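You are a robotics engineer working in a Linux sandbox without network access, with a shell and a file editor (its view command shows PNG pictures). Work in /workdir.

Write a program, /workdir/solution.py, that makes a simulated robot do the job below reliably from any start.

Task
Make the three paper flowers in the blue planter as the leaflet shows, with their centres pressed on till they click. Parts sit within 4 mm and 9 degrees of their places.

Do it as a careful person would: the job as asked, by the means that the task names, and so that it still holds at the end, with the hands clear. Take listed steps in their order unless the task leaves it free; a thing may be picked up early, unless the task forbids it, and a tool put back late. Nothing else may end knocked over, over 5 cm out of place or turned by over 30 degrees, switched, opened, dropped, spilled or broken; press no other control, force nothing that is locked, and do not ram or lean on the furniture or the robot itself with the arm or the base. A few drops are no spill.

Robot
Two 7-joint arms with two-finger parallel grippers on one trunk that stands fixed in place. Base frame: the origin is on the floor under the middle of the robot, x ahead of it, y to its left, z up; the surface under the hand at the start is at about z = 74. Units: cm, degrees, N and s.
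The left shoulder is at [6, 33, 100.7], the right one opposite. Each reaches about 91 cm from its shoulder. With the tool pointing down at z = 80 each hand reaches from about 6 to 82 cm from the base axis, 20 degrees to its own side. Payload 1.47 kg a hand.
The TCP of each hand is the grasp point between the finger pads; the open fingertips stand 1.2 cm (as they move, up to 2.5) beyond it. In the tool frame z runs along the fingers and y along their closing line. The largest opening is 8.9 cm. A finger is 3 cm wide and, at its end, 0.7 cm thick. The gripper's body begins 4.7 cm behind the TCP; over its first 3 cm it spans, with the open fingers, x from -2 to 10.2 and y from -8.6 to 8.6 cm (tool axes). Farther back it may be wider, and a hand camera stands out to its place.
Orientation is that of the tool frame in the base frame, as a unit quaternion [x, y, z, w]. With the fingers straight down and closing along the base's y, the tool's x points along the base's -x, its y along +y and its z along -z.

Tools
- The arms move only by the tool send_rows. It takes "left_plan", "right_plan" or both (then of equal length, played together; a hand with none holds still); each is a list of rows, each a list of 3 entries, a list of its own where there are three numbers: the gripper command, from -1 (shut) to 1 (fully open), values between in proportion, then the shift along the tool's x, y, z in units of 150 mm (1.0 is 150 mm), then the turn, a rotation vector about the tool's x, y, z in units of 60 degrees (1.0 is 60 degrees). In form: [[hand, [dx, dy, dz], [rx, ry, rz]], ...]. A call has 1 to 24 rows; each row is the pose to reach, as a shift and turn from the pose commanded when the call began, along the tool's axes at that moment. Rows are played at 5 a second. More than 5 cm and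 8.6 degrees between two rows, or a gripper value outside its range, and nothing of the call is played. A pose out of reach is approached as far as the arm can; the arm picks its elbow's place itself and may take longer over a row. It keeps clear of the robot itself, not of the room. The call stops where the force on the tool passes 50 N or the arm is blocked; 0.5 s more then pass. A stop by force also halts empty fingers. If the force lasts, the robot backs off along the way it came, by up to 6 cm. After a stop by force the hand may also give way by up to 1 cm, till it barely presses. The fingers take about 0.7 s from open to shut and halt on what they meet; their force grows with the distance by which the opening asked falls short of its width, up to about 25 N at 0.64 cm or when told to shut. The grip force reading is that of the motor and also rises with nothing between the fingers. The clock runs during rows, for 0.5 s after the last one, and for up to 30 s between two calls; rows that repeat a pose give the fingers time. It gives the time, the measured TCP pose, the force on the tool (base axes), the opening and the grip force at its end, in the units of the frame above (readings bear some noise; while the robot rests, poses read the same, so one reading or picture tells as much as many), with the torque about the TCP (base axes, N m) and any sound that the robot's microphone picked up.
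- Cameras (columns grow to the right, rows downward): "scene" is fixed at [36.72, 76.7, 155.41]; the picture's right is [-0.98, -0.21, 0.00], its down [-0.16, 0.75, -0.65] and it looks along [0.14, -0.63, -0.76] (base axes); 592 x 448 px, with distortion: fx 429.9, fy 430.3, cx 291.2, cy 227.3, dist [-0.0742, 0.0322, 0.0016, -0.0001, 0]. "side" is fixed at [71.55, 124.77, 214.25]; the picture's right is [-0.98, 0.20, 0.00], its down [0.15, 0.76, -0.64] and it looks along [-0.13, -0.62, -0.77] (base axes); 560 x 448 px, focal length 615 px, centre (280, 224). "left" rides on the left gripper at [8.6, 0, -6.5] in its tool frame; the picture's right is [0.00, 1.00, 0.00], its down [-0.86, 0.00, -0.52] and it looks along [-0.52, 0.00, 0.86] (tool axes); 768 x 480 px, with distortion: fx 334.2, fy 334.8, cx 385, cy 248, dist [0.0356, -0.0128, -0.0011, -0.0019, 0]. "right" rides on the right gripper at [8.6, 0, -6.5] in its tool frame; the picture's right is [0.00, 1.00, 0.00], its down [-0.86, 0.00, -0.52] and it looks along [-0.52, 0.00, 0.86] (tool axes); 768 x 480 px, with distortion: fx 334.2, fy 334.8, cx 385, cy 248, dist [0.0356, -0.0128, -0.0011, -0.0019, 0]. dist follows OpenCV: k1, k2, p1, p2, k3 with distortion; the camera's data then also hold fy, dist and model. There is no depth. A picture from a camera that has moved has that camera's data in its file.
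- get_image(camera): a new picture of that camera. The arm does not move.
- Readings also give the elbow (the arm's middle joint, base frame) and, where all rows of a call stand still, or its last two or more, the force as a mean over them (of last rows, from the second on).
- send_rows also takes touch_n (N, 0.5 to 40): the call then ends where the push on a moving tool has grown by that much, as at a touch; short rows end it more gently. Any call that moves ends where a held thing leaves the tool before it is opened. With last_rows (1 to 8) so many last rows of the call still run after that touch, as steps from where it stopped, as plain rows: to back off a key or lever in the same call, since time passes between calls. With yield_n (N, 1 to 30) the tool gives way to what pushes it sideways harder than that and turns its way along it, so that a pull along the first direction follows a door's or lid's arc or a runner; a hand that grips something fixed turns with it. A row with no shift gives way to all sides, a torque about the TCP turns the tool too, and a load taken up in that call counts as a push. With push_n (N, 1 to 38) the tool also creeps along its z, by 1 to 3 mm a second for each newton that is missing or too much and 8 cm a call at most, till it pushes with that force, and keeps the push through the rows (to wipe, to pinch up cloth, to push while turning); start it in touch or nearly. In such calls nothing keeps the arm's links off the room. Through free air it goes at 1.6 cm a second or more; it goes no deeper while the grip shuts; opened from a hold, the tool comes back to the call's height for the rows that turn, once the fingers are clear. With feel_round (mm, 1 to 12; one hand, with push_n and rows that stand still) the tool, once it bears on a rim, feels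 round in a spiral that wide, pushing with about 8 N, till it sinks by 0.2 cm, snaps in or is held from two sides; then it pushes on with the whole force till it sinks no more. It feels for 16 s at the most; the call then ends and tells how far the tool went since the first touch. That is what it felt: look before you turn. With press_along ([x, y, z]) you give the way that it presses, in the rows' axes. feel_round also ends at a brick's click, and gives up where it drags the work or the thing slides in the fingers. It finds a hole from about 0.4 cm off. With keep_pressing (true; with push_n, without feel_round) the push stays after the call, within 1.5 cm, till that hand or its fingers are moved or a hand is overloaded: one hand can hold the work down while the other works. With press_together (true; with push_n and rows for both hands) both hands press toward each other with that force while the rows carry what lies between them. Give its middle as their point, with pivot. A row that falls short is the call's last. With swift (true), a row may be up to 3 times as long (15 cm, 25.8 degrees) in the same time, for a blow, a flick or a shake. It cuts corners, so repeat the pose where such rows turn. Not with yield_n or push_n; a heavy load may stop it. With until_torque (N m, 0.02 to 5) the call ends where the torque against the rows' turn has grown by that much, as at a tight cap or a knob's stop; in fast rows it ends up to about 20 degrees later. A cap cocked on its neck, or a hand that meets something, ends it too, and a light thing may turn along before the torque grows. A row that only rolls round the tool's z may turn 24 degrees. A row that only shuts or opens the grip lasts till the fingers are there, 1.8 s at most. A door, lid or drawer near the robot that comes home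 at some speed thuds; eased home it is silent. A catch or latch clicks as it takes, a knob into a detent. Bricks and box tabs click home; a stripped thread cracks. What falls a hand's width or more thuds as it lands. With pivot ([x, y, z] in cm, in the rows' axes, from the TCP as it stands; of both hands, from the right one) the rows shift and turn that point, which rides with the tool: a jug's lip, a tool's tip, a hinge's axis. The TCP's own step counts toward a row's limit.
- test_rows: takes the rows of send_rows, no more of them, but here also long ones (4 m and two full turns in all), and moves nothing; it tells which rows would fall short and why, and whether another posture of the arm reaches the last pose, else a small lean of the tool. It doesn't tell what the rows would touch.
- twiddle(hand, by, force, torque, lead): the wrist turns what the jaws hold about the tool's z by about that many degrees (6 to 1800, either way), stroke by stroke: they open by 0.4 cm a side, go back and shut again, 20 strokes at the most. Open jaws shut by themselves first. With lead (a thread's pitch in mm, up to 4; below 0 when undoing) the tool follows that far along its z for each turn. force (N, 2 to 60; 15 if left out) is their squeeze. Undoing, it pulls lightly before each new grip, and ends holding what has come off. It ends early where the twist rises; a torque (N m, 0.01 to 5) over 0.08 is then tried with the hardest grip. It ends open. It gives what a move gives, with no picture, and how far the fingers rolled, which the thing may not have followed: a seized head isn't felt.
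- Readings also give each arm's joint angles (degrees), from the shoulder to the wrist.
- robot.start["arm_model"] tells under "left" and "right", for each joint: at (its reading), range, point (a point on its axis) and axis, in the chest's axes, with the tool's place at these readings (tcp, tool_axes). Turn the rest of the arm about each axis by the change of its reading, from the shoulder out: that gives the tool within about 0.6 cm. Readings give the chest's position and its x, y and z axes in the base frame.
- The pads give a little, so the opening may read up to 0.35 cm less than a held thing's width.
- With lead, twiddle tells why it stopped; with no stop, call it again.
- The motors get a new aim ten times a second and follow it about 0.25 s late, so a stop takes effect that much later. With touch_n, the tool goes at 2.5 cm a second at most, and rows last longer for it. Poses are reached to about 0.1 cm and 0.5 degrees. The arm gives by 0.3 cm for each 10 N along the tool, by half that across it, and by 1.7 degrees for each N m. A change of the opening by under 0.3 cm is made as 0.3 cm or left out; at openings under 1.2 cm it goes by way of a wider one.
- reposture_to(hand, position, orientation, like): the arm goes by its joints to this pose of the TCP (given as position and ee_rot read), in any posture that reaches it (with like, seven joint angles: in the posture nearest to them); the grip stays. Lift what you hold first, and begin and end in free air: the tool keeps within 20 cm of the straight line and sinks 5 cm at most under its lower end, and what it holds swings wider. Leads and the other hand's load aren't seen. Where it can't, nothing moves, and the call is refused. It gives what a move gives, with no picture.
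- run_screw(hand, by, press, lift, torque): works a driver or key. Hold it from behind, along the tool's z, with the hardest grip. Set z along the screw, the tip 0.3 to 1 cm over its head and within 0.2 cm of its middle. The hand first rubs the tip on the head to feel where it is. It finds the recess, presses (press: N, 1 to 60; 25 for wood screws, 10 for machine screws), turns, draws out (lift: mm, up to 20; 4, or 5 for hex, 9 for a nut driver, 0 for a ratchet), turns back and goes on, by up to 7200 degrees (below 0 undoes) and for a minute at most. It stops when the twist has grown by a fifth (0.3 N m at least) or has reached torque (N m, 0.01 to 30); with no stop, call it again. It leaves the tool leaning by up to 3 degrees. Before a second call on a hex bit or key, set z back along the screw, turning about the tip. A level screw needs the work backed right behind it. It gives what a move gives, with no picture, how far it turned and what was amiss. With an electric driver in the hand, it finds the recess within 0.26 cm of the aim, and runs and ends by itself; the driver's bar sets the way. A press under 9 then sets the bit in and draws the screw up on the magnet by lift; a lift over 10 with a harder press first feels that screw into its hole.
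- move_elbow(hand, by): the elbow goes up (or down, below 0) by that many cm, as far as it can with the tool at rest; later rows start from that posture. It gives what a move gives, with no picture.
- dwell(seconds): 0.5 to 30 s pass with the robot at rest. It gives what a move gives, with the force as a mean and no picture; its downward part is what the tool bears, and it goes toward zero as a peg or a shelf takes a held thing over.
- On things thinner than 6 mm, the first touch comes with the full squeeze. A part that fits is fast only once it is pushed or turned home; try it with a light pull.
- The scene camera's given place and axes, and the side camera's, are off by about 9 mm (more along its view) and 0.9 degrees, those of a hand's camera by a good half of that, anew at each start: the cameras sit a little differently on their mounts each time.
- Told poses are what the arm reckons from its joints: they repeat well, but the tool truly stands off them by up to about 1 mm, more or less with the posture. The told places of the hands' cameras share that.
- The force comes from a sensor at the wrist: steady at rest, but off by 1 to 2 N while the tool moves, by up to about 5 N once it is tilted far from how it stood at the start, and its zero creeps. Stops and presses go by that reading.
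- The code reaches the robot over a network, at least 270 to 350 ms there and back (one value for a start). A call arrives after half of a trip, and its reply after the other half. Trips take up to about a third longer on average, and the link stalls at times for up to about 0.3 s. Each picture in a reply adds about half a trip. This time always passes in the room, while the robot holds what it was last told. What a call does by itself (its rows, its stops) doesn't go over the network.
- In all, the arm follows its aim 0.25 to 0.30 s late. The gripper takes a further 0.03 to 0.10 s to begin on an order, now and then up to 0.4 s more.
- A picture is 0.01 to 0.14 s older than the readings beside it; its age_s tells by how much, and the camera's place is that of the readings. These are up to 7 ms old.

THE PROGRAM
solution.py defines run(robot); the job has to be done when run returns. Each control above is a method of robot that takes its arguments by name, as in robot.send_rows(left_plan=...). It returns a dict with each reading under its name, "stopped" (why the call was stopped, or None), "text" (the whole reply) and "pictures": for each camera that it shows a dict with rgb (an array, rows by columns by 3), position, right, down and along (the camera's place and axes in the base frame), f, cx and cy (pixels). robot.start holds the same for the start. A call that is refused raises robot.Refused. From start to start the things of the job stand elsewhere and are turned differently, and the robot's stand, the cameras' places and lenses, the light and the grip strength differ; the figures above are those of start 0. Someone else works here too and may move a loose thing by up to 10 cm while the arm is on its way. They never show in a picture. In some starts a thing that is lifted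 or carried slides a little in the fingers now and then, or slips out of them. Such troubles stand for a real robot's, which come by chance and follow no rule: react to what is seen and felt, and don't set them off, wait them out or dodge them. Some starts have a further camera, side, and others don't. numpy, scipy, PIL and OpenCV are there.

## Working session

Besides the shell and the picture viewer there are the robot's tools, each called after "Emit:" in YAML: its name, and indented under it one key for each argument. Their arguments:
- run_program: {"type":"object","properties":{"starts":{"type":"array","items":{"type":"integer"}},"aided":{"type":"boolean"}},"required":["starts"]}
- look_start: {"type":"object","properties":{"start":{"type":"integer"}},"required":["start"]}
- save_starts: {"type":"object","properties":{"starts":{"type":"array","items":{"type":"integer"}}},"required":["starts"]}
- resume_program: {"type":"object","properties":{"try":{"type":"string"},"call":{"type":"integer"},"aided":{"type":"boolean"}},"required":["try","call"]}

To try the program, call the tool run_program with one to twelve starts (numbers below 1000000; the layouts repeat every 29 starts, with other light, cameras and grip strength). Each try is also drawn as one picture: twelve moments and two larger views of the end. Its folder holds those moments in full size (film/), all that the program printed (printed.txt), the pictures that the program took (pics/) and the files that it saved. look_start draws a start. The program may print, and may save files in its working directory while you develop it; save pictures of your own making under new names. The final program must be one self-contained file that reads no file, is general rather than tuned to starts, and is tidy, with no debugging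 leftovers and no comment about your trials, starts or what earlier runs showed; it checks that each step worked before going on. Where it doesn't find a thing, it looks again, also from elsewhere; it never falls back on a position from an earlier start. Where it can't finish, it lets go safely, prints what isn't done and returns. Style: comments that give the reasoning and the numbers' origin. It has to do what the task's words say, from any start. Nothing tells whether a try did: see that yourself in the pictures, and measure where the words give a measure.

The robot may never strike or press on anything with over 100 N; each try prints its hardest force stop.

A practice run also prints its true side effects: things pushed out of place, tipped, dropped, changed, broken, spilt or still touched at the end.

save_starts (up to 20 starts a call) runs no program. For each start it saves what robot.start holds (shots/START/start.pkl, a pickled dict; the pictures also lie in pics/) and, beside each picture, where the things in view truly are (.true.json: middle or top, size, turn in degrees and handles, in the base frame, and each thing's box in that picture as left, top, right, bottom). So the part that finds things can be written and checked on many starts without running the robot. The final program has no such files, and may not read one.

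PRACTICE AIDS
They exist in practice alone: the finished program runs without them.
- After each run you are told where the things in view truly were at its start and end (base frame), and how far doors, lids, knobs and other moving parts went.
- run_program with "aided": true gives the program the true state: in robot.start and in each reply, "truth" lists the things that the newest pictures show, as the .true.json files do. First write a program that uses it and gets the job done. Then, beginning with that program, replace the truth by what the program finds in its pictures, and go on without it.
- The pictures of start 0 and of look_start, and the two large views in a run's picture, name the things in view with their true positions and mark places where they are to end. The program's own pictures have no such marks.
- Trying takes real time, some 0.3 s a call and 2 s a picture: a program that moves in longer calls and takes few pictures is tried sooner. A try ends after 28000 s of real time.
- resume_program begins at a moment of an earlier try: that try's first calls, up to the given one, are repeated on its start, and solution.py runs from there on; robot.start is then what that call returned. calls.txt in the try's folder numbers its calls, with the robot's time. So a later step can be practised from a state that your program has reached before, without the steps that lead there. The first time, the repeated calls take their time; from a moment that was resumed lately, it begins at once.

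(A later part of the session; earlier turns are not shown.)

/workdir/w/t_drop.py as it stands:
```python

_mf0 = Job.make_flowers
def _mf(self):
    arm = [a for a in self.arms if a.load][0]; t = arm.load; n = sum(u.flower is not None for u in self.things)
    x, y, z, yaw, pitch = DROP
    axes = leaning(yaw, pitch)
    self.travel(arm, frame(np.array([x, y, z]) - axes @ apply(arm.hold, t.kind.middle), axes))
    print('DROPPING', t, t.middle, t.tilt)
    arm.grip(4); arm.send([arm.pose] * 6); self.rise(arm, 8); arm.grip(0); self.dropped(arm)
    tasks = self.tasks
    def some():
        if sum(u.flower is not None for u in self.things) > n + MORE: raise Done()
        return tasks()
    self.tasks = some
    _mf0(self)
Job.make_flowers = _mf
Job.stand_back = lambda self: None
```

```bash
cd /workdir/w; wc -l src/*.py; ls; ls ../runs | tail -20; cat mk.sh td.sh lg.sh tr.sh
```

```text
   116 src/a_base.py
   136 src/b_parts.py
   292 src/c_vision.py
   166 src/d_arm.py
   169 src/e_motion.py
   381 src/f_bench.py
   251 src/g_grasp.py
   429 src/h_job.py
  1940 total
a.png
cal1.py
calib3.py
cen.py
cen2.py
cen3.py
col.png
col1.py
col2.pkl
col2.py
col3.py
d1.py
d2.py
dead.py
dev_head.py
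dev_tail.py
dv.py
e1.py
e2.py
e3.py
e4.py
e5.py
e6.py
e7.py
ed.py
lg.sh
m0.png
m1.png
mk.sh
montage.py
noise.py
pecks.py
rect.py
room_013_start0.png
room_013_start11.png
room_013_start4.png
rp.py
score.py
src
src_bak1
src_bak2
src_bak3
src_bak4
t1.py
t2.py
t3.py
t4.py
t5.py
t6.py
t7.py
t_drop.py
t_flip.py
t_ik.py
t_shape.py
t_shape2.py
td.sh
top.png
tr.sh
truth.py
v1.py
x1.py
x2.py
x_survey.py
xlib.py
031_start13
031_start14
031_start15
031_start16
031_start2
032_start17
032_start18
032_start19
032_start20
032_start21
032_start22
032_start23
032_start24
032_start25
032_start26
032_start27
032_start28
033_start17
034_start17
035_start17
#!/bin/bash
# mk.sh [run upto]: dev build
cd /workdir/w; cat src/*.py dev_tail.py > ../solution.py
if [ -n "$1" ]; then echo "REPLAY = ('$1', $2)" >> ../solution.py; fi
python -m py_compile ../solution.py
#!/bin/bash
# td.sh RUN N "x,y,z,yaw,pitch"
cd /workdir/w; ./mk.sh $1 $2; echo "DROP = ($3); MORE = ${4:-0}" >> ../solution.py; cat t_drop.py >> ../solution.py
#!/bin/bash
# lg.sh RUN FROM TO : log lines between call numbers
awk -v a=$2 -v b=$3 'match($0,/^ *\[([0-9]+)\]/){n=substr($0,index($0,"[")+1)+0} n>=a && n<=b && NF' /workdir/runs/$1*/log.txt | sed 's/green //; s/refine: //; s/  */ /g' | cut -c1-${4:-150}
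#!/bin/bash
# tr.sh RUN [before] [after] [max]: context of each trouble
grep -v '^$' /workdir/runs/$1*/log.txt | grep -v "allow a turn" | sed 's/green //; s/refine: //; s/  */ /g; s/ pair//; s/ ring//' | grep -B${2:-5} -A${3:-1} -m${4:-9} "^Trying\|^Adjust\|^The \|^Traceback" | cut -c1-135
```

```bash
cd /workdir/w; cat src/a_base.py src/b_parts.py
```

```text
"""Make three paper flowers in the blue planter.

The hand cameras are calibrated on the planter's holes. Parts are found by colour and
located by fitting their outlines to several pictures. Each is taken by its hub with the
corners of the finger pads, the hand leaning so that its camera looks down the hub, and is
lowered on to its stem by sight and touch. Every step is checked before the next.

Units are cm, degrees and N. A pose is a 4x4 matrix in the base frame.
"""
import collections
import copy
import functools
import itertools

import cv2
import numpy as np
from scipy import ndimage
from scipy.optimize import least_squares
from scipy.spatial.transform import Rotation


class Trouble(Exception):
    """A step went wrong, or cannot be done from the present state."""


# ---------------------------------------------------------------- geometry

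UP = np.array([0.0, 0.0, 1.0])
norm = np.linalg.norm


def rotation(vector):
    return cv2.Rodrigues(np.radians(np.asarray(vector, float)))[0]


def turn_of(matrix):
    return np.degrees(Rotation.from_matrix(matrix[:3, :3]).as_rotvec())


def frame(point=(0, 0, 0), axes=None):
    pose = np.eye(4)
    pose[:3, 3] = point
    if axes is not None:
        pose[:3, :3] = axes
    return pose


def rigid(pose):
    """The pose with its axes made square again, so that rounding errors cannot grow."""
    return frame(pose[:3, 3], Rotation.from_matrix(pose[:3, :3]).as_matrix())


def inverse(pose):
    return frame(-pose[:3, 3] @ pose[:3, :3], pose[:3, :3].T)


def apply(pose, points):
    return np.asarray(points, float) @ pose[:3, :3].T + pose[:3, 3]


def shifted(pose, vector):
    return frame(pose[:3, 3] + vector, pose[:3, :3])


def spin(angle):
    return frame(axes=rotation(UP * angle))


def heading(vector):
    return np.degrees(np.arctan2(vector[1], vector[0]))


def angle_between(a, b):
    return np.degrees(np.arctan2(norm(np.cross(a, b)), np.dot(a, b)))


def wrap(angle, period=360.0):
    return (angle + period / 2) % period - period / 2


def tipped(axis):
    """The shortest rotation that takes z to this axis."""
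    about = np.cross(UP, axis)
    about = about / norm(about) if norm(about) > 1e-6 else np.array([1.0, 0, 0])
    return rotation(about * angle_between(UP, axis))


def leaning(yaw, pitch):
    """Tool axes. At pitch 0 the fingers point down; at yaw 0 the camera is on the robot's side.
    A pitch below 0 leans the hand away from the camera, which then rides over the fingertips."""
    return rotation([0, 0, yaw]) @ rotation([0, 180 - pitch, 0])


def between(start, end, part):
    turn = turn_of(inverse(start) @ end)
    return frame(start[:3, 3] * (1 - part) + end[:3, 3] * part, start[:3, :3] @ rotation(turn * part))


def circle(radius, z, count=20):
    angles = np.arange(count) * 2 * np.pi / count
    return np.column_stack([radius * np.cos(angles), radius * np.sin(angles), np.full(count, z)])


def lathe(*profile):
    """Points of a round solid, from (radius, height) pairs."""
    return np.vstack([circle(radius, z) for radius, z in profile])


def grid(*ranges):
    return np.stack(np.meshgrid(*ranges, indexing="ij"), -1)


def corners(low, high):
    return grid(*zip(low, high)).reshape(-1, 3).astype(float)


# ---------------------------------------------------------------- the things of the job

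TABLE = 74.0
BOARD = 0.8                      # thickness of the boards that some parts lie on
PLANTER_SIZE = (24.0, 5.4, 4.7)
HOLES = (-8.8, 8.8, 0.0)         # along the planter; the ends first, as the tall flower overhangs them
HOLE_DEPTH = 3.5
SOCKET_HEIGHT = 2.8              # the stems wait in wooden sockets
COLLAR = 5.25                    # a stem's foot to the top of its collar
TIP = 3.1                        # length of the thin wooden tip over the green shaft


class Kind:
    """A shape, as measured in calibrated close-ups. Its frame is at its foot, z along its axis.
    The outlines are convex solids and thin sheets; folds is its symmetry, 0 if it is round."""

    def __init__(self, name, solids, sheets=(), radius=0.0, bore=0.0, folds=0):
        self.name, self.radius, self.bore, self.folds = name, radius, bore, folds
        outlines = list(solids) + list(sheets)
        self.points = np.vstack(outlines)
        self.cuts = np.cumsum([len(outline) for outline in outlines])[:-1]
        self.solids = len(solids)
        self.height = max(solid[:, 2].max() for solid in solids)
        self.span = norm(self.points[:, :2], axis=1).max()
        self.middle = np.array([0, 0, (self.points[:, 2].min() + self.height) / 2])
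        self.cloud = np.vstack([solid[::4] for solid in solids] + [sheet[::3] for sheet in sheets])
        self.marks = self.cloud                 # the points that a picture of it should show
        self.core = None                        # a piece that is left out when it is compared with a picture
        self.blank, self.blank_side = None, 0   # a piece of another colour, seen from above (1) or below (-1)

    def above(self, depth):
        """What shows of this shape when it stands so deep in a hole."""
        shape = copy.copy(self)
        shape.points = np.maximum(self.points, [-np.inf, -np.inf, depth])
        return shape


def petalled(name, radius, height, bore, folds, profile, cup):
    """A hub with petals. A petal's profile lists radius, half width and height; its sides curl up."""
    r, half, z = np.array(profile).T
    side = np.column_stack([r, half, z + cup * half ** 2])
    petal = np.vstack([side, side[::-1] * [1, -1, 1]])
    petals = [apply(spin(360 * i / folds), petal) for i in range(folds)]
    kind = Kind(name, [lathe((radius, 0), (radius, height))], petals, radius, bore, folds)
    kind.core = Kind("hub", [lathe((radius - 0.1, 0.2), (radius - 0.1, height))])   # bore, peg and shaded side
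    kind.marks = kind.cloud[norm(kind.cloud[:, :2], axis=1) > kind.span / 2]
    return kind


def stem_kind(name, length):
    """Only the green of a stem is drawn, as its tip has the colour of the table."""
    shaft = lathe((0.52, 0), (0.52, length - TIP))
    collar = lathe((0.52, COLLAR - 0.65), (0.9, COLLAR - 0.2), (0.9, COLLAR))
    kind = Kind(name, [shaft, collar], radius=0.52)
    kind.height = length
    kind.blank, kind.blank_side = Kind("tip", [lathe((0.29, length - TIP), (0.29, length))]), 1
    kind.cloud = np.vstack([circle(0.3 if z > length - TIP else 0.52, z, 4) for z in np.arange(length, 0, -1.1)]
                           + [circle(0.9, COLLAR, 6)])
    kind.marks = lathe((0.7, length - TIP), (0.7, length - TIP - 2.5))
    return kind


def planter_kind():
    length, width, height = PLANTER_SIZE
    kind = Kind("planter", [corners((-length / 2, -width / 2, 0), (length / 2, width / 2, height))], folds=2)
    kind.cloud = grid(np.linspace(-length / 2, length / 2, 21), [-width / 2, 0, width / 2],
                      np.linspace(1, height, 4)).reshape(-1, 3)
    return kind


PLANTER = planter_kind()
HOLE = Kind("hole", [circle(0.9, 0)])
SOCKET = Kind("socket", [lathe((1.6, 0), (1.6, SOCKET_HEIGHT))])
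SHORT, TALL = stem_kind("short stem", 13.6), stem_kind("tall stem", 17.6)
LEAF = petalled("leaf pair", 0.92, 1.33, 0.62, 2, cup=-0.03, profile=[
    (0.9, 0.3, 0.2), (1.2, 0.55, 0.24), (1.6, 0.87, 0.36), (2.0, 1.06, 0.5), (2.4, 1.12, 0.64),
    (3.0, 0.92, 0.88), (3.5, 0.5, 1.13), (3.97, 0.01, 1.38)])
LARGE = petalled("large ring", 0.8, 1.1, 0.35, 8, cup=-0.04, profile=[
    (0.8, 0.33, 0.2), (1.6, 0.7, 0.4), (2.3, 1.06, 0.66), (2.7, 1.04, 0.84), (3.1, 0.93, 1.03),
    (3.5, 0.62, 1.28), (3.79, 0.08, 1.48)])
SMALL = petalled("small ring", 0.8, 1.3, 0.35, 6, cup=-0.04, profile=[
    (0.8, 0.2, 0.12), (1.2, 0.5, 0.27), (1.6, 0.78, 0.47), (1.97, 0.89, 0.7), (2.27, 0.79, 0.88),
    (2.53, 0.49, 1.06), (2.67, 0.05, 1.2)])
CENTRE = Kind("centre", [lathe((1.04, 0), (1.04, 1.03), (0.72, 1.55))], radius=1.04, bore=0.33)
CENTRE.blank, CENTRE.blank_side = Kind("bore", [circle(CENTRE.bore, 0)]), -1
STEMS = (SHORT, TALL)


class Thing:
    def __init__(self, kind, colour, pose):
        self.kind, self.colour, self.pose = kind, colour, pose
        self.flower = None    # the hole of the planter that it is mounted over
        self.sunk = 0.0       # how much of its height is out of sight
        self.failed = []      # the tool axes with which it could not be taken
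        self.misfit = 1.0     # how badly its last fit agreed with the pictures
        self.clicked = False  # whether it has been heard to snap on

    def __str__(self):
        return f"{self.colour} {self.kind.name}"

    @property
    def shape(self):
        return self.kind.above(self.sunk) if self.sunk else self.kind

    @property
    def top(self):
        return apply(self.pose, self.kind.points)[:, 2].max()

    @property
    def middle(self):
        return apply(self.pose, self.kind.middle)

    @property
    def cloud(self):
        return apply(self.pose, self.kind.cloud)

    @property
    def tilt(self):
        return angle_between(self.pose[:3, 2], UP)


def fingertip(gap):
    """How far the fingertips stand beyond the TCP. Each finger swings on 5.5 cm links."""
    return np.sqrt(5.5 ** 2 - (gap / 2 - 0.9) ** 2) - 3.0


def finger_boxes(gap):
    """The finger on the +y side as boxes in the tool frame: pad, back plate, and links."""
    tip, y = fingertip(gap), gap / 2
    return [((-1.5, y, tip - 3.9), (1.5, y + 0.7, tip)),
            ((-0.9, y, tip - 3.9), (0.9, y + 1.4, tip - 0.9)),
            ((-1.5, y, tip - 5.3), (1.5, y + 2.2, tip - 3.6)),
            ((-1.5, y, tip - 6.5), (1.5, y + 3.6, tip - 4.9)),
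            ((-1.5, 0, -9.0), (1.5, max(6.3, y + 4.2), tip - 6.0))]
```

```bash
cd /workdir/w; cat src/c_vision.py src/d_arm.py
```

```text
# ---------------------------------------------------------------- vision

CAMERA_IN_TOOL = rigid(frame((8.6, 0, -6.5), np.array([[0, 1, 0], [-0.8562, 0, -0.5166], [-0.5166, 0, 0.8562]]).T))

# Colours as (log R/G, log B/G) less those of the table in the same camera, which takes out shade
# and colour cast. Wood has several: the table, its dark grain, its glare, and the boards.
COLOURS = {"wood": [(0.0, 0.0), (0.04, -0.07), (-0.05, 0.08), (-0.10, -0.01)],
           "white": [(-0.21, 0.22)], "blue": [(-0.39, 0.39)], "pink": [(0.33, 0.46)],
           "purple": [(0.03, 0.71)], "orange": [(0.19, -0.29), (0.26, -0.45)],
           "yellow": [(-0.06, -0.63), (0.05, -0.6), (0.05, -0.42)], "green": [(-0.57, -0.27), (-0.48, -0.33)]}
# Glare pales these colours. The paler tones count only where they are much brighter than the table.
GLARE = {"white": [(-0.28, 0.3)], "yellow": [(-0.14, -0.45), (-0.22, -0.3)]}
NAMES = list(COLOURS)
# Petals tint their own shadow, and the planter's sides are as blue as its top. These are told
# from the thing by being darker than the brightest of it nearby, by this much (log).
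SHADOW = {"pink": 0.7, "orange": 0.7, "purple": 0.7, "blue": 0.5}


def chroma(rgb):
    """Per pixel: log R/G, log B/G, log G, and by how much overexposure may have cut the first."""
    r, g, b = np.moveaxis(np.log(rgb.astype(np.float32) + 4), -1, 0)
    return np.stack([r - g, b - g, g, np.float32(0.2) * (rgb[..., 0] > 248)], -1)


def colour_distances(tones):
    slack = tones[..., 3] / 2
    red, blue, dim = tones[..., 0] + slack, tones[..., 1], np.maximum(0.45 - tones[..., 2], 0) ** 2

    def squared_distance(a, b):
        return np.maximum(np.abs(red - a) - slack, 0) ** 2 + (blue - b) ** 2

    return np.sqrt([np.min([squared_distance(*tone) for tone in COLOURS[name]]
                           + [squared_distance(*tone) + dim for tone in GLARE.get(name, ())], axis=0) for name in NAMES])


def likeness(tones, colour, cell):
    """From 0 to 1: whether each pixel is nearer to this colour than to any other."""
    distances, own = colour_distances(tones), NAMES.index(colour)
    labels = distances.argmin(0)
    # Blends at an edge pass through third colours, so only those that fill some area are rivals.
    rivals = [i for i in range(len(NAMES)) if i != own
              and (NAMES[i] == "wood" or cv2.erode((labels == i).astype(np.uint8), disc(0.25 / cell)).any())]
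    lead = distances[rivals].min(0) - distances[own] + 0.12 * (colour == "green")   # blur eats into dark green
    like = np.clip(0.5 + lead / 0.12, 0, 1)
    if colour in SHADOW:
        nearby = np.ones((int(1.0 / cell) | 1,) * 2, np.uint8)
        brightest = cv2.dilate(np.where(like > 0.9, tones[..., 2], -9).astype(np.float32), nearby)
        like *= np.clip(0.5 + (tones[..., 2] - brightest + SHADOW[colour]) / 0.3, 0, 1)
    if colour == "yellow":   # a centre's bore shows as a dark spot within the yellow
        light = np.where(like > 0.5, tones[..., 2], -3).astype(np.float32)
        like *= np.clip((tones[..., 2] - cv2.morphologyEx(light, cv2.MORPH_CLOSE, disc(0.45 / cell)) + 0.6) / 0.35, 0, 1)
    return like.astype(np.float32)


def disc(radius):
    return cv2.getStructuringElement(cv2.MORPH_ELLIPSE, (2 * round(radius) + 1,) * 2)


def paint(canvas, kind, pixels, value=255):
    """Fill a shape's silhouette, given the pixels of its points."""
    for i, outline in enumerate(np.split(np.round(pixels * 8).astype(np.int32), kind.cuts)):
        cv2.fillPoly(canvas, [cv2.convexHull(outline) if i < kind.solids else outline], value, shift=3)


class View:
    """A picture of a hand camera, with the state of that hand when it was taken."""

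    def __init__(self, picture, arm):
        self.arm, self.rgb, self.gap = arm, picture["rgb"], arm.gap
        axes = np.column_stack([picture[name] for name in ("right", "down", "along")])
        self.told = rigid(frame(picture["position"], axes))
        self.focal = np.array([picture["f"], picture.get("fy", picture["f"])])
        self.centre = np.array([picture["cx"], picture["cy"]])
        self.lens = np.array(picture.get("dist", np.zeros(5)), float)
        self.size = np.array(self.rgb.shape[1::-1])
        self.load, self.hold = arm.load, arm.hold

    @property
    def camera(self):
        return shifted(self.told @ self.arm.mount, self.arm.offset)

    @property
    def tool(self):
        return shifted(self.told @ inverse(CAMERA_IN_TOOL), self.arm.offset)

    def imagined(self, tool):
        """The same camera with the tool at another pose, to tell what it would have in sight there."""
        view = copy.copy(self)
        view.told = shifted(tool, -self.arm.offset) @ CAMERA_IN_TOOL
        view.gap, view.load, view.hold = self.arm.gap, self.arm.load, self.arm.hold
        return view

    def labels(self):
        tones = chroma(cv2.GaussianBlur(self.rgb, (0, 0), 0.8)) - self.arm.table_colour
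        return colour_distances(tones).argmin(0).astype(np.uint8)

    def bare(self):
        """Where the picture shows a stretch of wood, rather than a speck of brown in something else."""
        wood = (self.labels == NAMES.index("wood")) & (chroma(self.rgb)[..., 2] > self.arm.table_colour[2] - 1.1)
        return cv2.erode(cv2.morphologyEx(wood.astype(np.uint8), cv2.MORPH_OPEN, disc(9)), disc(2)) * self.unhidden()

    def distort(self, flat):
        """Pixels of points on the camera's plane z = 1. The lens model holds only within the picture."""
        k1, k2, p1, p2, k3 = self.lens
        x, y = flat[..., 0], flat[..., 1]
        r2 = np.minimum(x * x + y * y, 2.2)
        radial = 1 + r2 * (k1 + r2 * (k2 + r2 * k3))
        bent = np.stack([x * radial + 2 * p1 * x * y + p2 * (r2 + 2 * x * x),
                         y * radial + 2 * p2 * x * y + p1 * (r2 + 2 * y * y)], -1)
        return bent * self.focal + self.centre

    def project(self, points):
        local = apply(inverse(self.camera), points)
        return self.distort(np.clip(local[..., :2] / np.maximum(local[..., 2:], 0.1), -9, 9))

    def sample(self, image, pixels, blend=cv2.INTER_LINEAR):
        return cv2.remap(image, pixels.astype(np.float32), None, blend)

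    def unhidden(self, shapes=()):
        """1 where neither the fingers nor these shapes (kind, pose) are, with 5 pixels to spare."""
        fingers = Kind("fingers", [corners(*box) * [1, side, 1] for box in finger_boxes(self.gap)[:4] for side in (1, -1)])
        canvas = np.zeros(self.rgb.shape[:2], np.uint8)
        for kind, pose in [(fingers, self.tool), *shapes]:
            paint(canvas, kind, self.project(apply(pose, kind.points)))
        canvas[[0, -1]] = canvas[:, [0, -1]] = 255
        return (cv2.dilate(canvas, disc(5)) == 0).astype(np.uint8)


class Patch:
    """An undistorted cut-out round a shape, with cells of a given size at the shape's distance.
    It holds how much each cell looks like the shape, to be compared with the drawn silhouette."""

    def __init__(self, view, shape, colour, pose, hidden=(), margin=0.6, cell=0.06):
        self.view, self.shape, self.cell, self.back = view, shape, cell, inverse(view.camera)
        local = apply(self.back @ pose, shape.points)
        self.scale = max(local[:, 2].mean(), 5.0) / cell
        flat = local[:, :2] / np.maximum(local[:, 2:], 2.0) * self.scale
        edge = view.size / 2 / view.focal * self.scale
        self.corner = np.floor(np.clip(flat.min(0) - margin / cell, -edge, edge))
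        far = np.clip(flat.max(0) + margin / cell, -edge, edge)
        self.width, self.height = np.maximum(far - self.corner, 2).astype(int)
        cells = grid(np.arange(self.height), np.arange(self.width))[..., ::-1]
        pixels = view.distort((cells + self.corner) / self.scale)
        smooth = cv2.GaussianBlur(view.rgb, (0, 0), max(0.6, 0.4 * view.focal[0] / self.scale))
        self.tones = chroma(view.sample(smooth, pixels)) - view.arm.table_colour
        self.weight = view.sample(view.unhidden(hidden), pixels).astype(np.float32)
        self.seen = likeness(self.tones, colour, cell) if colour else None
        self.hub = self.weight * self.draw(pose, shape.core) if shape.core else 0 * self.weight
        self.weight -= self.hub

    def cells(self, pose, points):
        local = apply(self.back @ pose, points)
        return local[:, :2] / np.maximum(local[:, 2:], 1.0) * self.scale - self.corner

    def draw(self, pose, shape=None):
        """A silhouette, drawn three times as fine for soft edges."""
        shape = shape or self.shape
        canvas = np.zeros((3 * self.height, 3 * self.width), np.uint8)
        paint(canvas, shape, 3 * self.cells(pose, shape.points) + 1)
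        if shape.blank and (inverse(self.back @ pose)[2, 3] - shape.blank.middle[2]) * shape.blank_side > 0:
            paint(canvas, shape.blank, 3 * self.cells(pose, shape.blank.points) + 1, 0)
        return cv2.resize(canvas, (self.width, self.height), interpolation=cv2.INTER_AREA) / np.float32(255)

    def difference(self, pose):
        """Drawn less seen. Blur moves all colour edges in or out a little, so an even rim is taken off."""
        drawn = self.draw(pose)
        wrong, rim = (cv2.GaussianBlur(image * self.weight, (0, 0), 1.3) for image in
                      (drawn - self.seen, cv2.morphologyEx(drawn, cv2.MORPH_GRADIENT, disc(1))))
        return wrong - rim * np.clip(np.vdot(wrong, rim) / (np.vdot(rim, rim) + 1), -0.6, 0.6)

    def areas(self, pose):
        """The areas that disagree, that are drawn and in sight, and that are drawn at all."""
        drawn = self.draw(pose)
        wrong = np.clip(2 * np.abs(self.difference(pose)) - 0.4, 0, 1) * cv2.dilate(drawn, disc(0.3 / self.cell))
        lacking = max(0, np.sum(self.hub * (1 - 3 * self.seen)))   # a third of a hub, at least, shows its colour
        return np.array([wrong.sum() + lacking, (drawn * self.weight + self.hub).sum(), drawn.sum()]) * self.cell ** 2


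def misfit(patches, pose):
    """The share of the visible silhouette that disagrees with the pictures; 1 if little is visible."""
    wrong, visible, drawn = sum(patch.areas(pose) for patch in patches)
    return wrong / visible if visible > 0.1 * drawn + 0.5 else 1.0


def fit(patches, kind, expected, spread, start=None, joint=None, rounds=10):
    """The pose whose silhouettes agree best with the patches (Gauss-Newton), and its cost. spread says how
    far off the expected pose may be, along and about the axes of joint: the shape's middle, unless given."""
    joint = expected @ frame(kind.middle) if joint is None else joint
    rest = inverse(joint) @ expected

    def posed(change):
        return joint @ frame(change[:3], rotation(change[3:])) @ rest

    def residual(change):
        # Scaled so that 10 cm of outline that lie 0.2 mm off count about as much as one spread.
        pose = posed(change)
        return np.concatenate([patch.difference(pose).ravel() * 30 * patch.cell for patch in patches] + [change / spread])

    offset = np.eye(4) if start is None else inverse(joint) @ start @ inverse(rest)
    change = np.r_[offset[:3, 3], turn_of(offset)]
    lever = max(1.5, kind.span, kind.height / 2)
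    probes = 0.7 * patches[0].cell * np.r_[np.ones(3), np.full(3, np.degrees(1 / lever))]
    now = residual(change)
    for _ in range(rounds):
        jacobian = np.column_stack([(residual(change + probe) - residual(change - probe)) / (2 * probe.sum())
                                    for probe in np.diag(probes)])
        step = -np.linalg.solve(jacobian.T @ jacobian, jacobian.T @ now)
        after, step = min(((residual(change + step * gain), step * gain) for gain in (0.4, 1.0, 2.5)),
                          key=lambda trial: norm(trial[0]))
        if norm(after) > norm(now):
            break
        now, change = after, change + step
        if np.abs(step / probes).max() < 0.1:
            break
    return rigid(posed(change)), float(now @ now)


class Map:
    """The share of the views that show each colour at the cells of a level plane."""
    CELL = 0.3
    XY = grid(np.arange(26, 104, CELL), np.arange(-78, 78, CELL))

    def __init__(self, views, z, shapes=()):
        points = np.dstack([self.XY, np.full(self.XY.shape[:2], z)])
        self.votes = np.zeros((len(NAMES), *self.XY.shape[:2]), np.float32)
        for view in views:
            pixels = view.project(points)
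            load = [(view.load.kind, view.tool @ view.hold)] if view.load else []
            labels = view.sample((view.labels + 1) * view.unhidden([*shapes, *load]), pixels, cv2.INTER_NEAREST)
            self.votes += labels == np.arange(1, len(NAMES) + 1)[:, None, None]
        self.count = self.votes.sum(0)

    def share(self, colour):
        return self.votes[NAMES.index(colour)] / np.maximum(self.count, 1)

    @classmethod
    def bare(cls, views, z):
        """The cells at this height through which some view sees wood."""
        points = np.dstack([cls.XY, np.full(cls.XY.shape[:2], z)])
        return np.any([view.sample(view.bare, view.project(points), cv2.INTER_NEAREST) for view in views], axis=0)

    @classmethod
    def footprint(cls, kind, pose, grow=0.0):
        canvas = np.zeros(cls.XY.shape[:2], np.uint8)
        paint(canvas, kind, (apply(pose, kind.points)[:, 1::-1] - cls.XY[0, 0, ::-1]) / cls.CELL)
        return cv2.dilate(canvas, disc(grow / cls.CELL)) > 0

    @classmethod
    def matches(cls, share, kind, least, most):
        """Poses at which the shape's top view is full of the colour and a band round it is not."""
        size = int((kind.span + 2.0) / cls.CELL)
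        yaws = np.arange(0, 360 / kind.folds, 60 / kind.span) if kind.folds else [0.0]
        scores = []
        for yaw in yaws:
            inside = np.zeros((2 * size + 1,) * 2, np.uint8)
            paint(inside, kind, apply(spin(yaw), kind.points)[:, 1::-1] / cls.CELL + size)
            band = cv2.dilate(inside, disc(1.8 / cls.CELL)) - cv2.dilate(inside, disc(0.3 / cls.CELL))
            scores.append(cv2.filter2D(share, -1, inside / inside.sum() - band / band.sum()))
        best, which = np.max(scores, axis=0), np.argmax(scores, axis=0)
        for _ in range(most):
            cell = np.unravel_index(best.argmax(), best.shape)
            if best[cell] < least:
                return
            yield frame((*cls.XY[cell], TABLE)) @ spin(yaws[which[cell]])
            best[norm(cls.XY - cls.XY[cell], axis=-1) < max(2.0, 0.9 * kind.span)] = 0


def find_hole(view, point):
    """The middle of the planter's dark hole near this point, on the level of the point; or None."""
    cell, size = 0.05, 44
    cells = grid(*[np.arange(-size, size + 1) * cell] * 2)
    pixels = view.project(point + np.dstack([cells, np.zeros(cells.shape[:2])]))
    load = [(view.load.kind, view.tool @ view.hold)] if view.load else []
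    unhidden = view.sample(view.unhidden(load), pixels) > 0
    blue = view.sample(view.rgb[..., 2].astype(np.float32), pixels)
    depth = blue / np.maximum(cv2.morphologyEx(cv2.blur(blue, (3, 3)), cv2.MORPH_CLOSE, disc(0.9 / cell)), 1)
    blobs, count = ndimage.label((depth < 0.62) & unhidden)
    for blob in (blobs == i + 1 for i in range(count)):
        if not 0.8 < blob.sum() * cell ** 2 < 1.5:   # the holes are 1.2 cm across
            continue
        middle = cells[blob].mean(0)
        radius = norm(cells - middle, axis=-1)
        around = (radius > 0.8) & (radius < 1.0)
        on_top = view.sample(view.labels, pixels, cv2.INTER_NEAREST)[around] == NAMES.index("blue")
        if radius[blob].max() < 0.75 and unhidden[radius < 0.8].all() and on_top.mean() > 0.6:
            dark = np.clip((0.85 - depth) / 0.3, 0, 1) * (radius < 0.8)
            return point + np.r_[np.tensordot(dark, cells, 2) / dark.sum(), 0]
    return None


# ---------------------------------------------------------------- arms

FULL_GAP = 8.9
WRIST_BEHIND = 24.7   # from the TCP back to the sixth joint, by the arm model
REACH = 63.5          # shoulder to wrist: 64.9 at full stretch, where the arm moves badly
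NEAREST = 27.0        # nearer than this the forearm folds on to the upper arm


class Arm:
    """One arm with its gripper and camera. Poses are where the camera says that the tool is."""

    def __init__(self, robot, name, readings):
        self.robot, self.name, self.readings = robot, name, readings
        self.side = 1 if name == "left" else -1
        model = robot.start["arm_model"][name]
        chest = frame(readings["chest position"], np.array(readings["chest axes"]).T)
        self.zero = np.array(model["at"])
        self.limits = np.array(model["range"]) + [6, -6]
        self.pivots = apply(chest, model["point"])
        self.axes = np.array(model["axis"]) @ chest[:3, :3].T
        self.axes /= norm(self.axes, axis=1, keepdims=True)
        self.tool = rigid(chest @ frame(model["tcp"], np.array(model["tool_axes"]).T))
        self.limits[5, 0] = 10        # at 0 the wrist's first and last joints line up, and it turns wildly
        self.shoulder = self.pivots[0]
        self.mount = np.eye(4)        # the camera's true seat, seen from its told one
        self.offset = np.zeros(3)     # takes this arm's measurements into the frame of both
        self.error = np.eye(4)        # the tool by the camera less the tool by the joints, up to 2.5 mm
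        self.table_colour = None
        self.opening = self.gap
        self.load = None              # the thing in the fingers
        self.hold = None              # its pose in the tool frame
        self.grasped = None           # the same as it was when taken, or after it last slid
        self.clicked = False          # whether a snap has been heard since this was last reset
        self.view = View(robot.start["pictures"][name], self)   # the newest picture

    @property
    def joints(self):
        return np.array(self.readings[self.name + "_joint angles"], float)

    @property
    def gap(self):
        return float(self.readings[self.name + "_finger_gap"])

    @property
    def force(self):
        return np.array(self.readings[self.name + "_force"], float)

    @property
    def told(self):
        axes = Rotation.from_quat(self.readings[self.name + "_ee_rot"]).as_matrix()
        return frame(self.readings[self.name + "_position"], axes)

    @property
    def pose(self):
        told = self.told
        return frame(told[:3, 3] + self.error[:3, 3], told[:3, :3] @ self.error[:3, :3])

    def forward(self, joints):
        """The tool's pose, and each joint's point and axis."""
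        axes, point = np.eye(3), np.zeros(3)
        pivots, hinges = np.empty((7, 3)), np.empty((7, 3))
        for i, turn in enumerate(self.axes * (joints - self.zero)[:, None]):
            pivots[i], hinges[i] = axes @ self.pivots[i] + point, axes @ self.axes[i]
            axes = axes @ rotation(turn)
            point = pivots[i] - axes @ self.pivots[i]
        return frame(point, axes) @ self.tool, pivots, hinges

    def solve(self, pose):
        """Joint angles for a pose, or None. The spare freedom keeps the third and fifth joints near
        zero: the elbow then stands over the line from shoulder to wrist, not out in the room."""
        wrist = pose[:3, 3] - WRIST_BEHIND * pose[:3, 2] - self.shoulder
        if norm(wrist) > REACH + 8:   # the sixth joint lies 7.6 beside the tool's axis
            return None
        joints = np.array([-self.side * heading(wrist), 15, 0, 85, 0, 70, 0])
        now, _, hinges = self.forward(joints)
        rest = now[:3, :3].T @ pose[:3, :3]
        roll = heading([rest[0, 0] + rest[1, 1], rest[1, 0] - rest[0, 1]])
        joints[6] = roll * np.sign(hinges[6] @ now[:3, 2])
        dislike = np.array([0, 0, 16, 0, 1, 0, 0])
        for _ in range(25):
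            now, pivots, hinges = self.forward(joints)
            miss = np.r_[pose[:3, 3] - now[:3, 3], 20 * np.radians(turn_of(pose[:3, :3] @ now[:3, :3].T))]
            if np.abs(miss).max() < 0.05:
                joints[6] = wrap(joints[6])
                inside = np.all((joints > self.limits[:, 0]) & (joints < self.limits[:, 1]))
                return joints if inside and NEAREST < norm(pivots[5] - self.shoulder) < REACH else None
            jacobian = np.vstack([np.cross(hinges, now[:3, 3] - pivots).T, 20 * hinges.T])
            left, gains, right = np.linalg.svd(jacobian)
            step = np.degrees((miss @ left * gains / (gains ** 2 + 0.3)) @ right[:6])
            spare = right[6]
            step -= 0.7 * spare * (spare @ (dislike * (joints + step))) / (spare @ (dislike * spare) + 0.05)
            joints += step * min(1, 25 / np.abs(step).max())
            joints[3] = max(joints[3], 12)
        return None

    def call(self, control, **arguments):
        try:
            reply = getattr(self.robot, control)(**arguments)
        except self.robot.Refused as refusal:
            raise Trouble(f"{control} was refused: {refusal}") from None
        self.readings.update(reply)
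        self.clicked |= "snap" in str(reply.get("heard"))
        if self.load:
            self.load.pose = self.pose @ self.hold
        return reply

    def send(self, poses, **options):
        back = inverse(self.pose)
        command = float(np.clip(2 * self.opening / FULL_GAP - 1, -1, 1))
        rows = [[command, ((back @ pose)[:3, 3] / 15).tolist(), (turn_of(back @ pose) / 60).tolist()] for pose in poses]
        return self.call("send_rows", **{self.name + "_plan": rows}, **options)

    def line(self, goal, step=2.5, **options):
        """Go straight to a pose; the reply says whether something stopped the tool."""
        while True:
            start = self.pose
            way = inverse(start) @ goal
            count = int(max(norm(way[:3, 3]) / step, norm(turn_of(way)) / 6)) + 1
            reply = self.send([between(start, goal, (i + 1) / count) for i in range(min(count, 24))], **options)
            if count <= 24 or reply["stopped"]:
                return reply

    def move(self, goal, step=2.5):
        """Go straight to a pose through what should be free air. Rows count from the pose last
        aimed at, which after a push is not where the tool is; a second go makes up for that."""
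        for allowed in (0.4, 1.0):
            stopped = self.line(goal, step)["stopped"]
            if stopped:
                raise Trouble(f"the {self.name} arm was stopped: {stopped}")
            if norm(self.pose[:3, 3] - goal[:3, 3]) < allowed:
                return
        raise Trouble(f"the {self.name} arm fell short")

    def swing(self, goal, joints, splits=2):
        """Go by the joints, as long runs of rows would let the elbow drift. The robot refuses
        very wide swings, which are then made in halves."""
        axes = Rotation.from_matrix(goal[:3, :3] @ self.error[:3, :3].T)
        try:
            reply = self.call("reposture_to", hand=self.name, position=(goal[:3, 3] - self.error[:3, 3]).tolist(),
                              orientation=axes.as_quat().tolist(), like=joints.tolist())
        except Trouble:
            if not splits:
                raise
            halfway = (self.joints + joints) / 2
            self.swing(self.forward(halfway)[0], halfway, splits - 1)
            return self.swing(goal, joints, splits - 1)
        if reply["stopped"]:
            raise Trouble(f"the {self.name} arm was stopped: {reply['stopped']}")

    def grip(self, opening):
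        self.opening = opening
        return self.send([self.pose] * 2)

    def look(self):
        self.view = View(self.call("get_image", camera=self.name)["pictures"][self.name], self)
        self.trust(self.view)
        return self.view

    def trust(self, view):
        """The camera's place agrees with the pictures better than the told pose of the tool does."""
        told, seen = self.told, view.tool
        self.error = frame(seen[:3, 3] - told[:3, 3], told[:3, :3].T @ seen[:3, :3])
        if self.load:
            self.load.pose = seen @ self.hold
```

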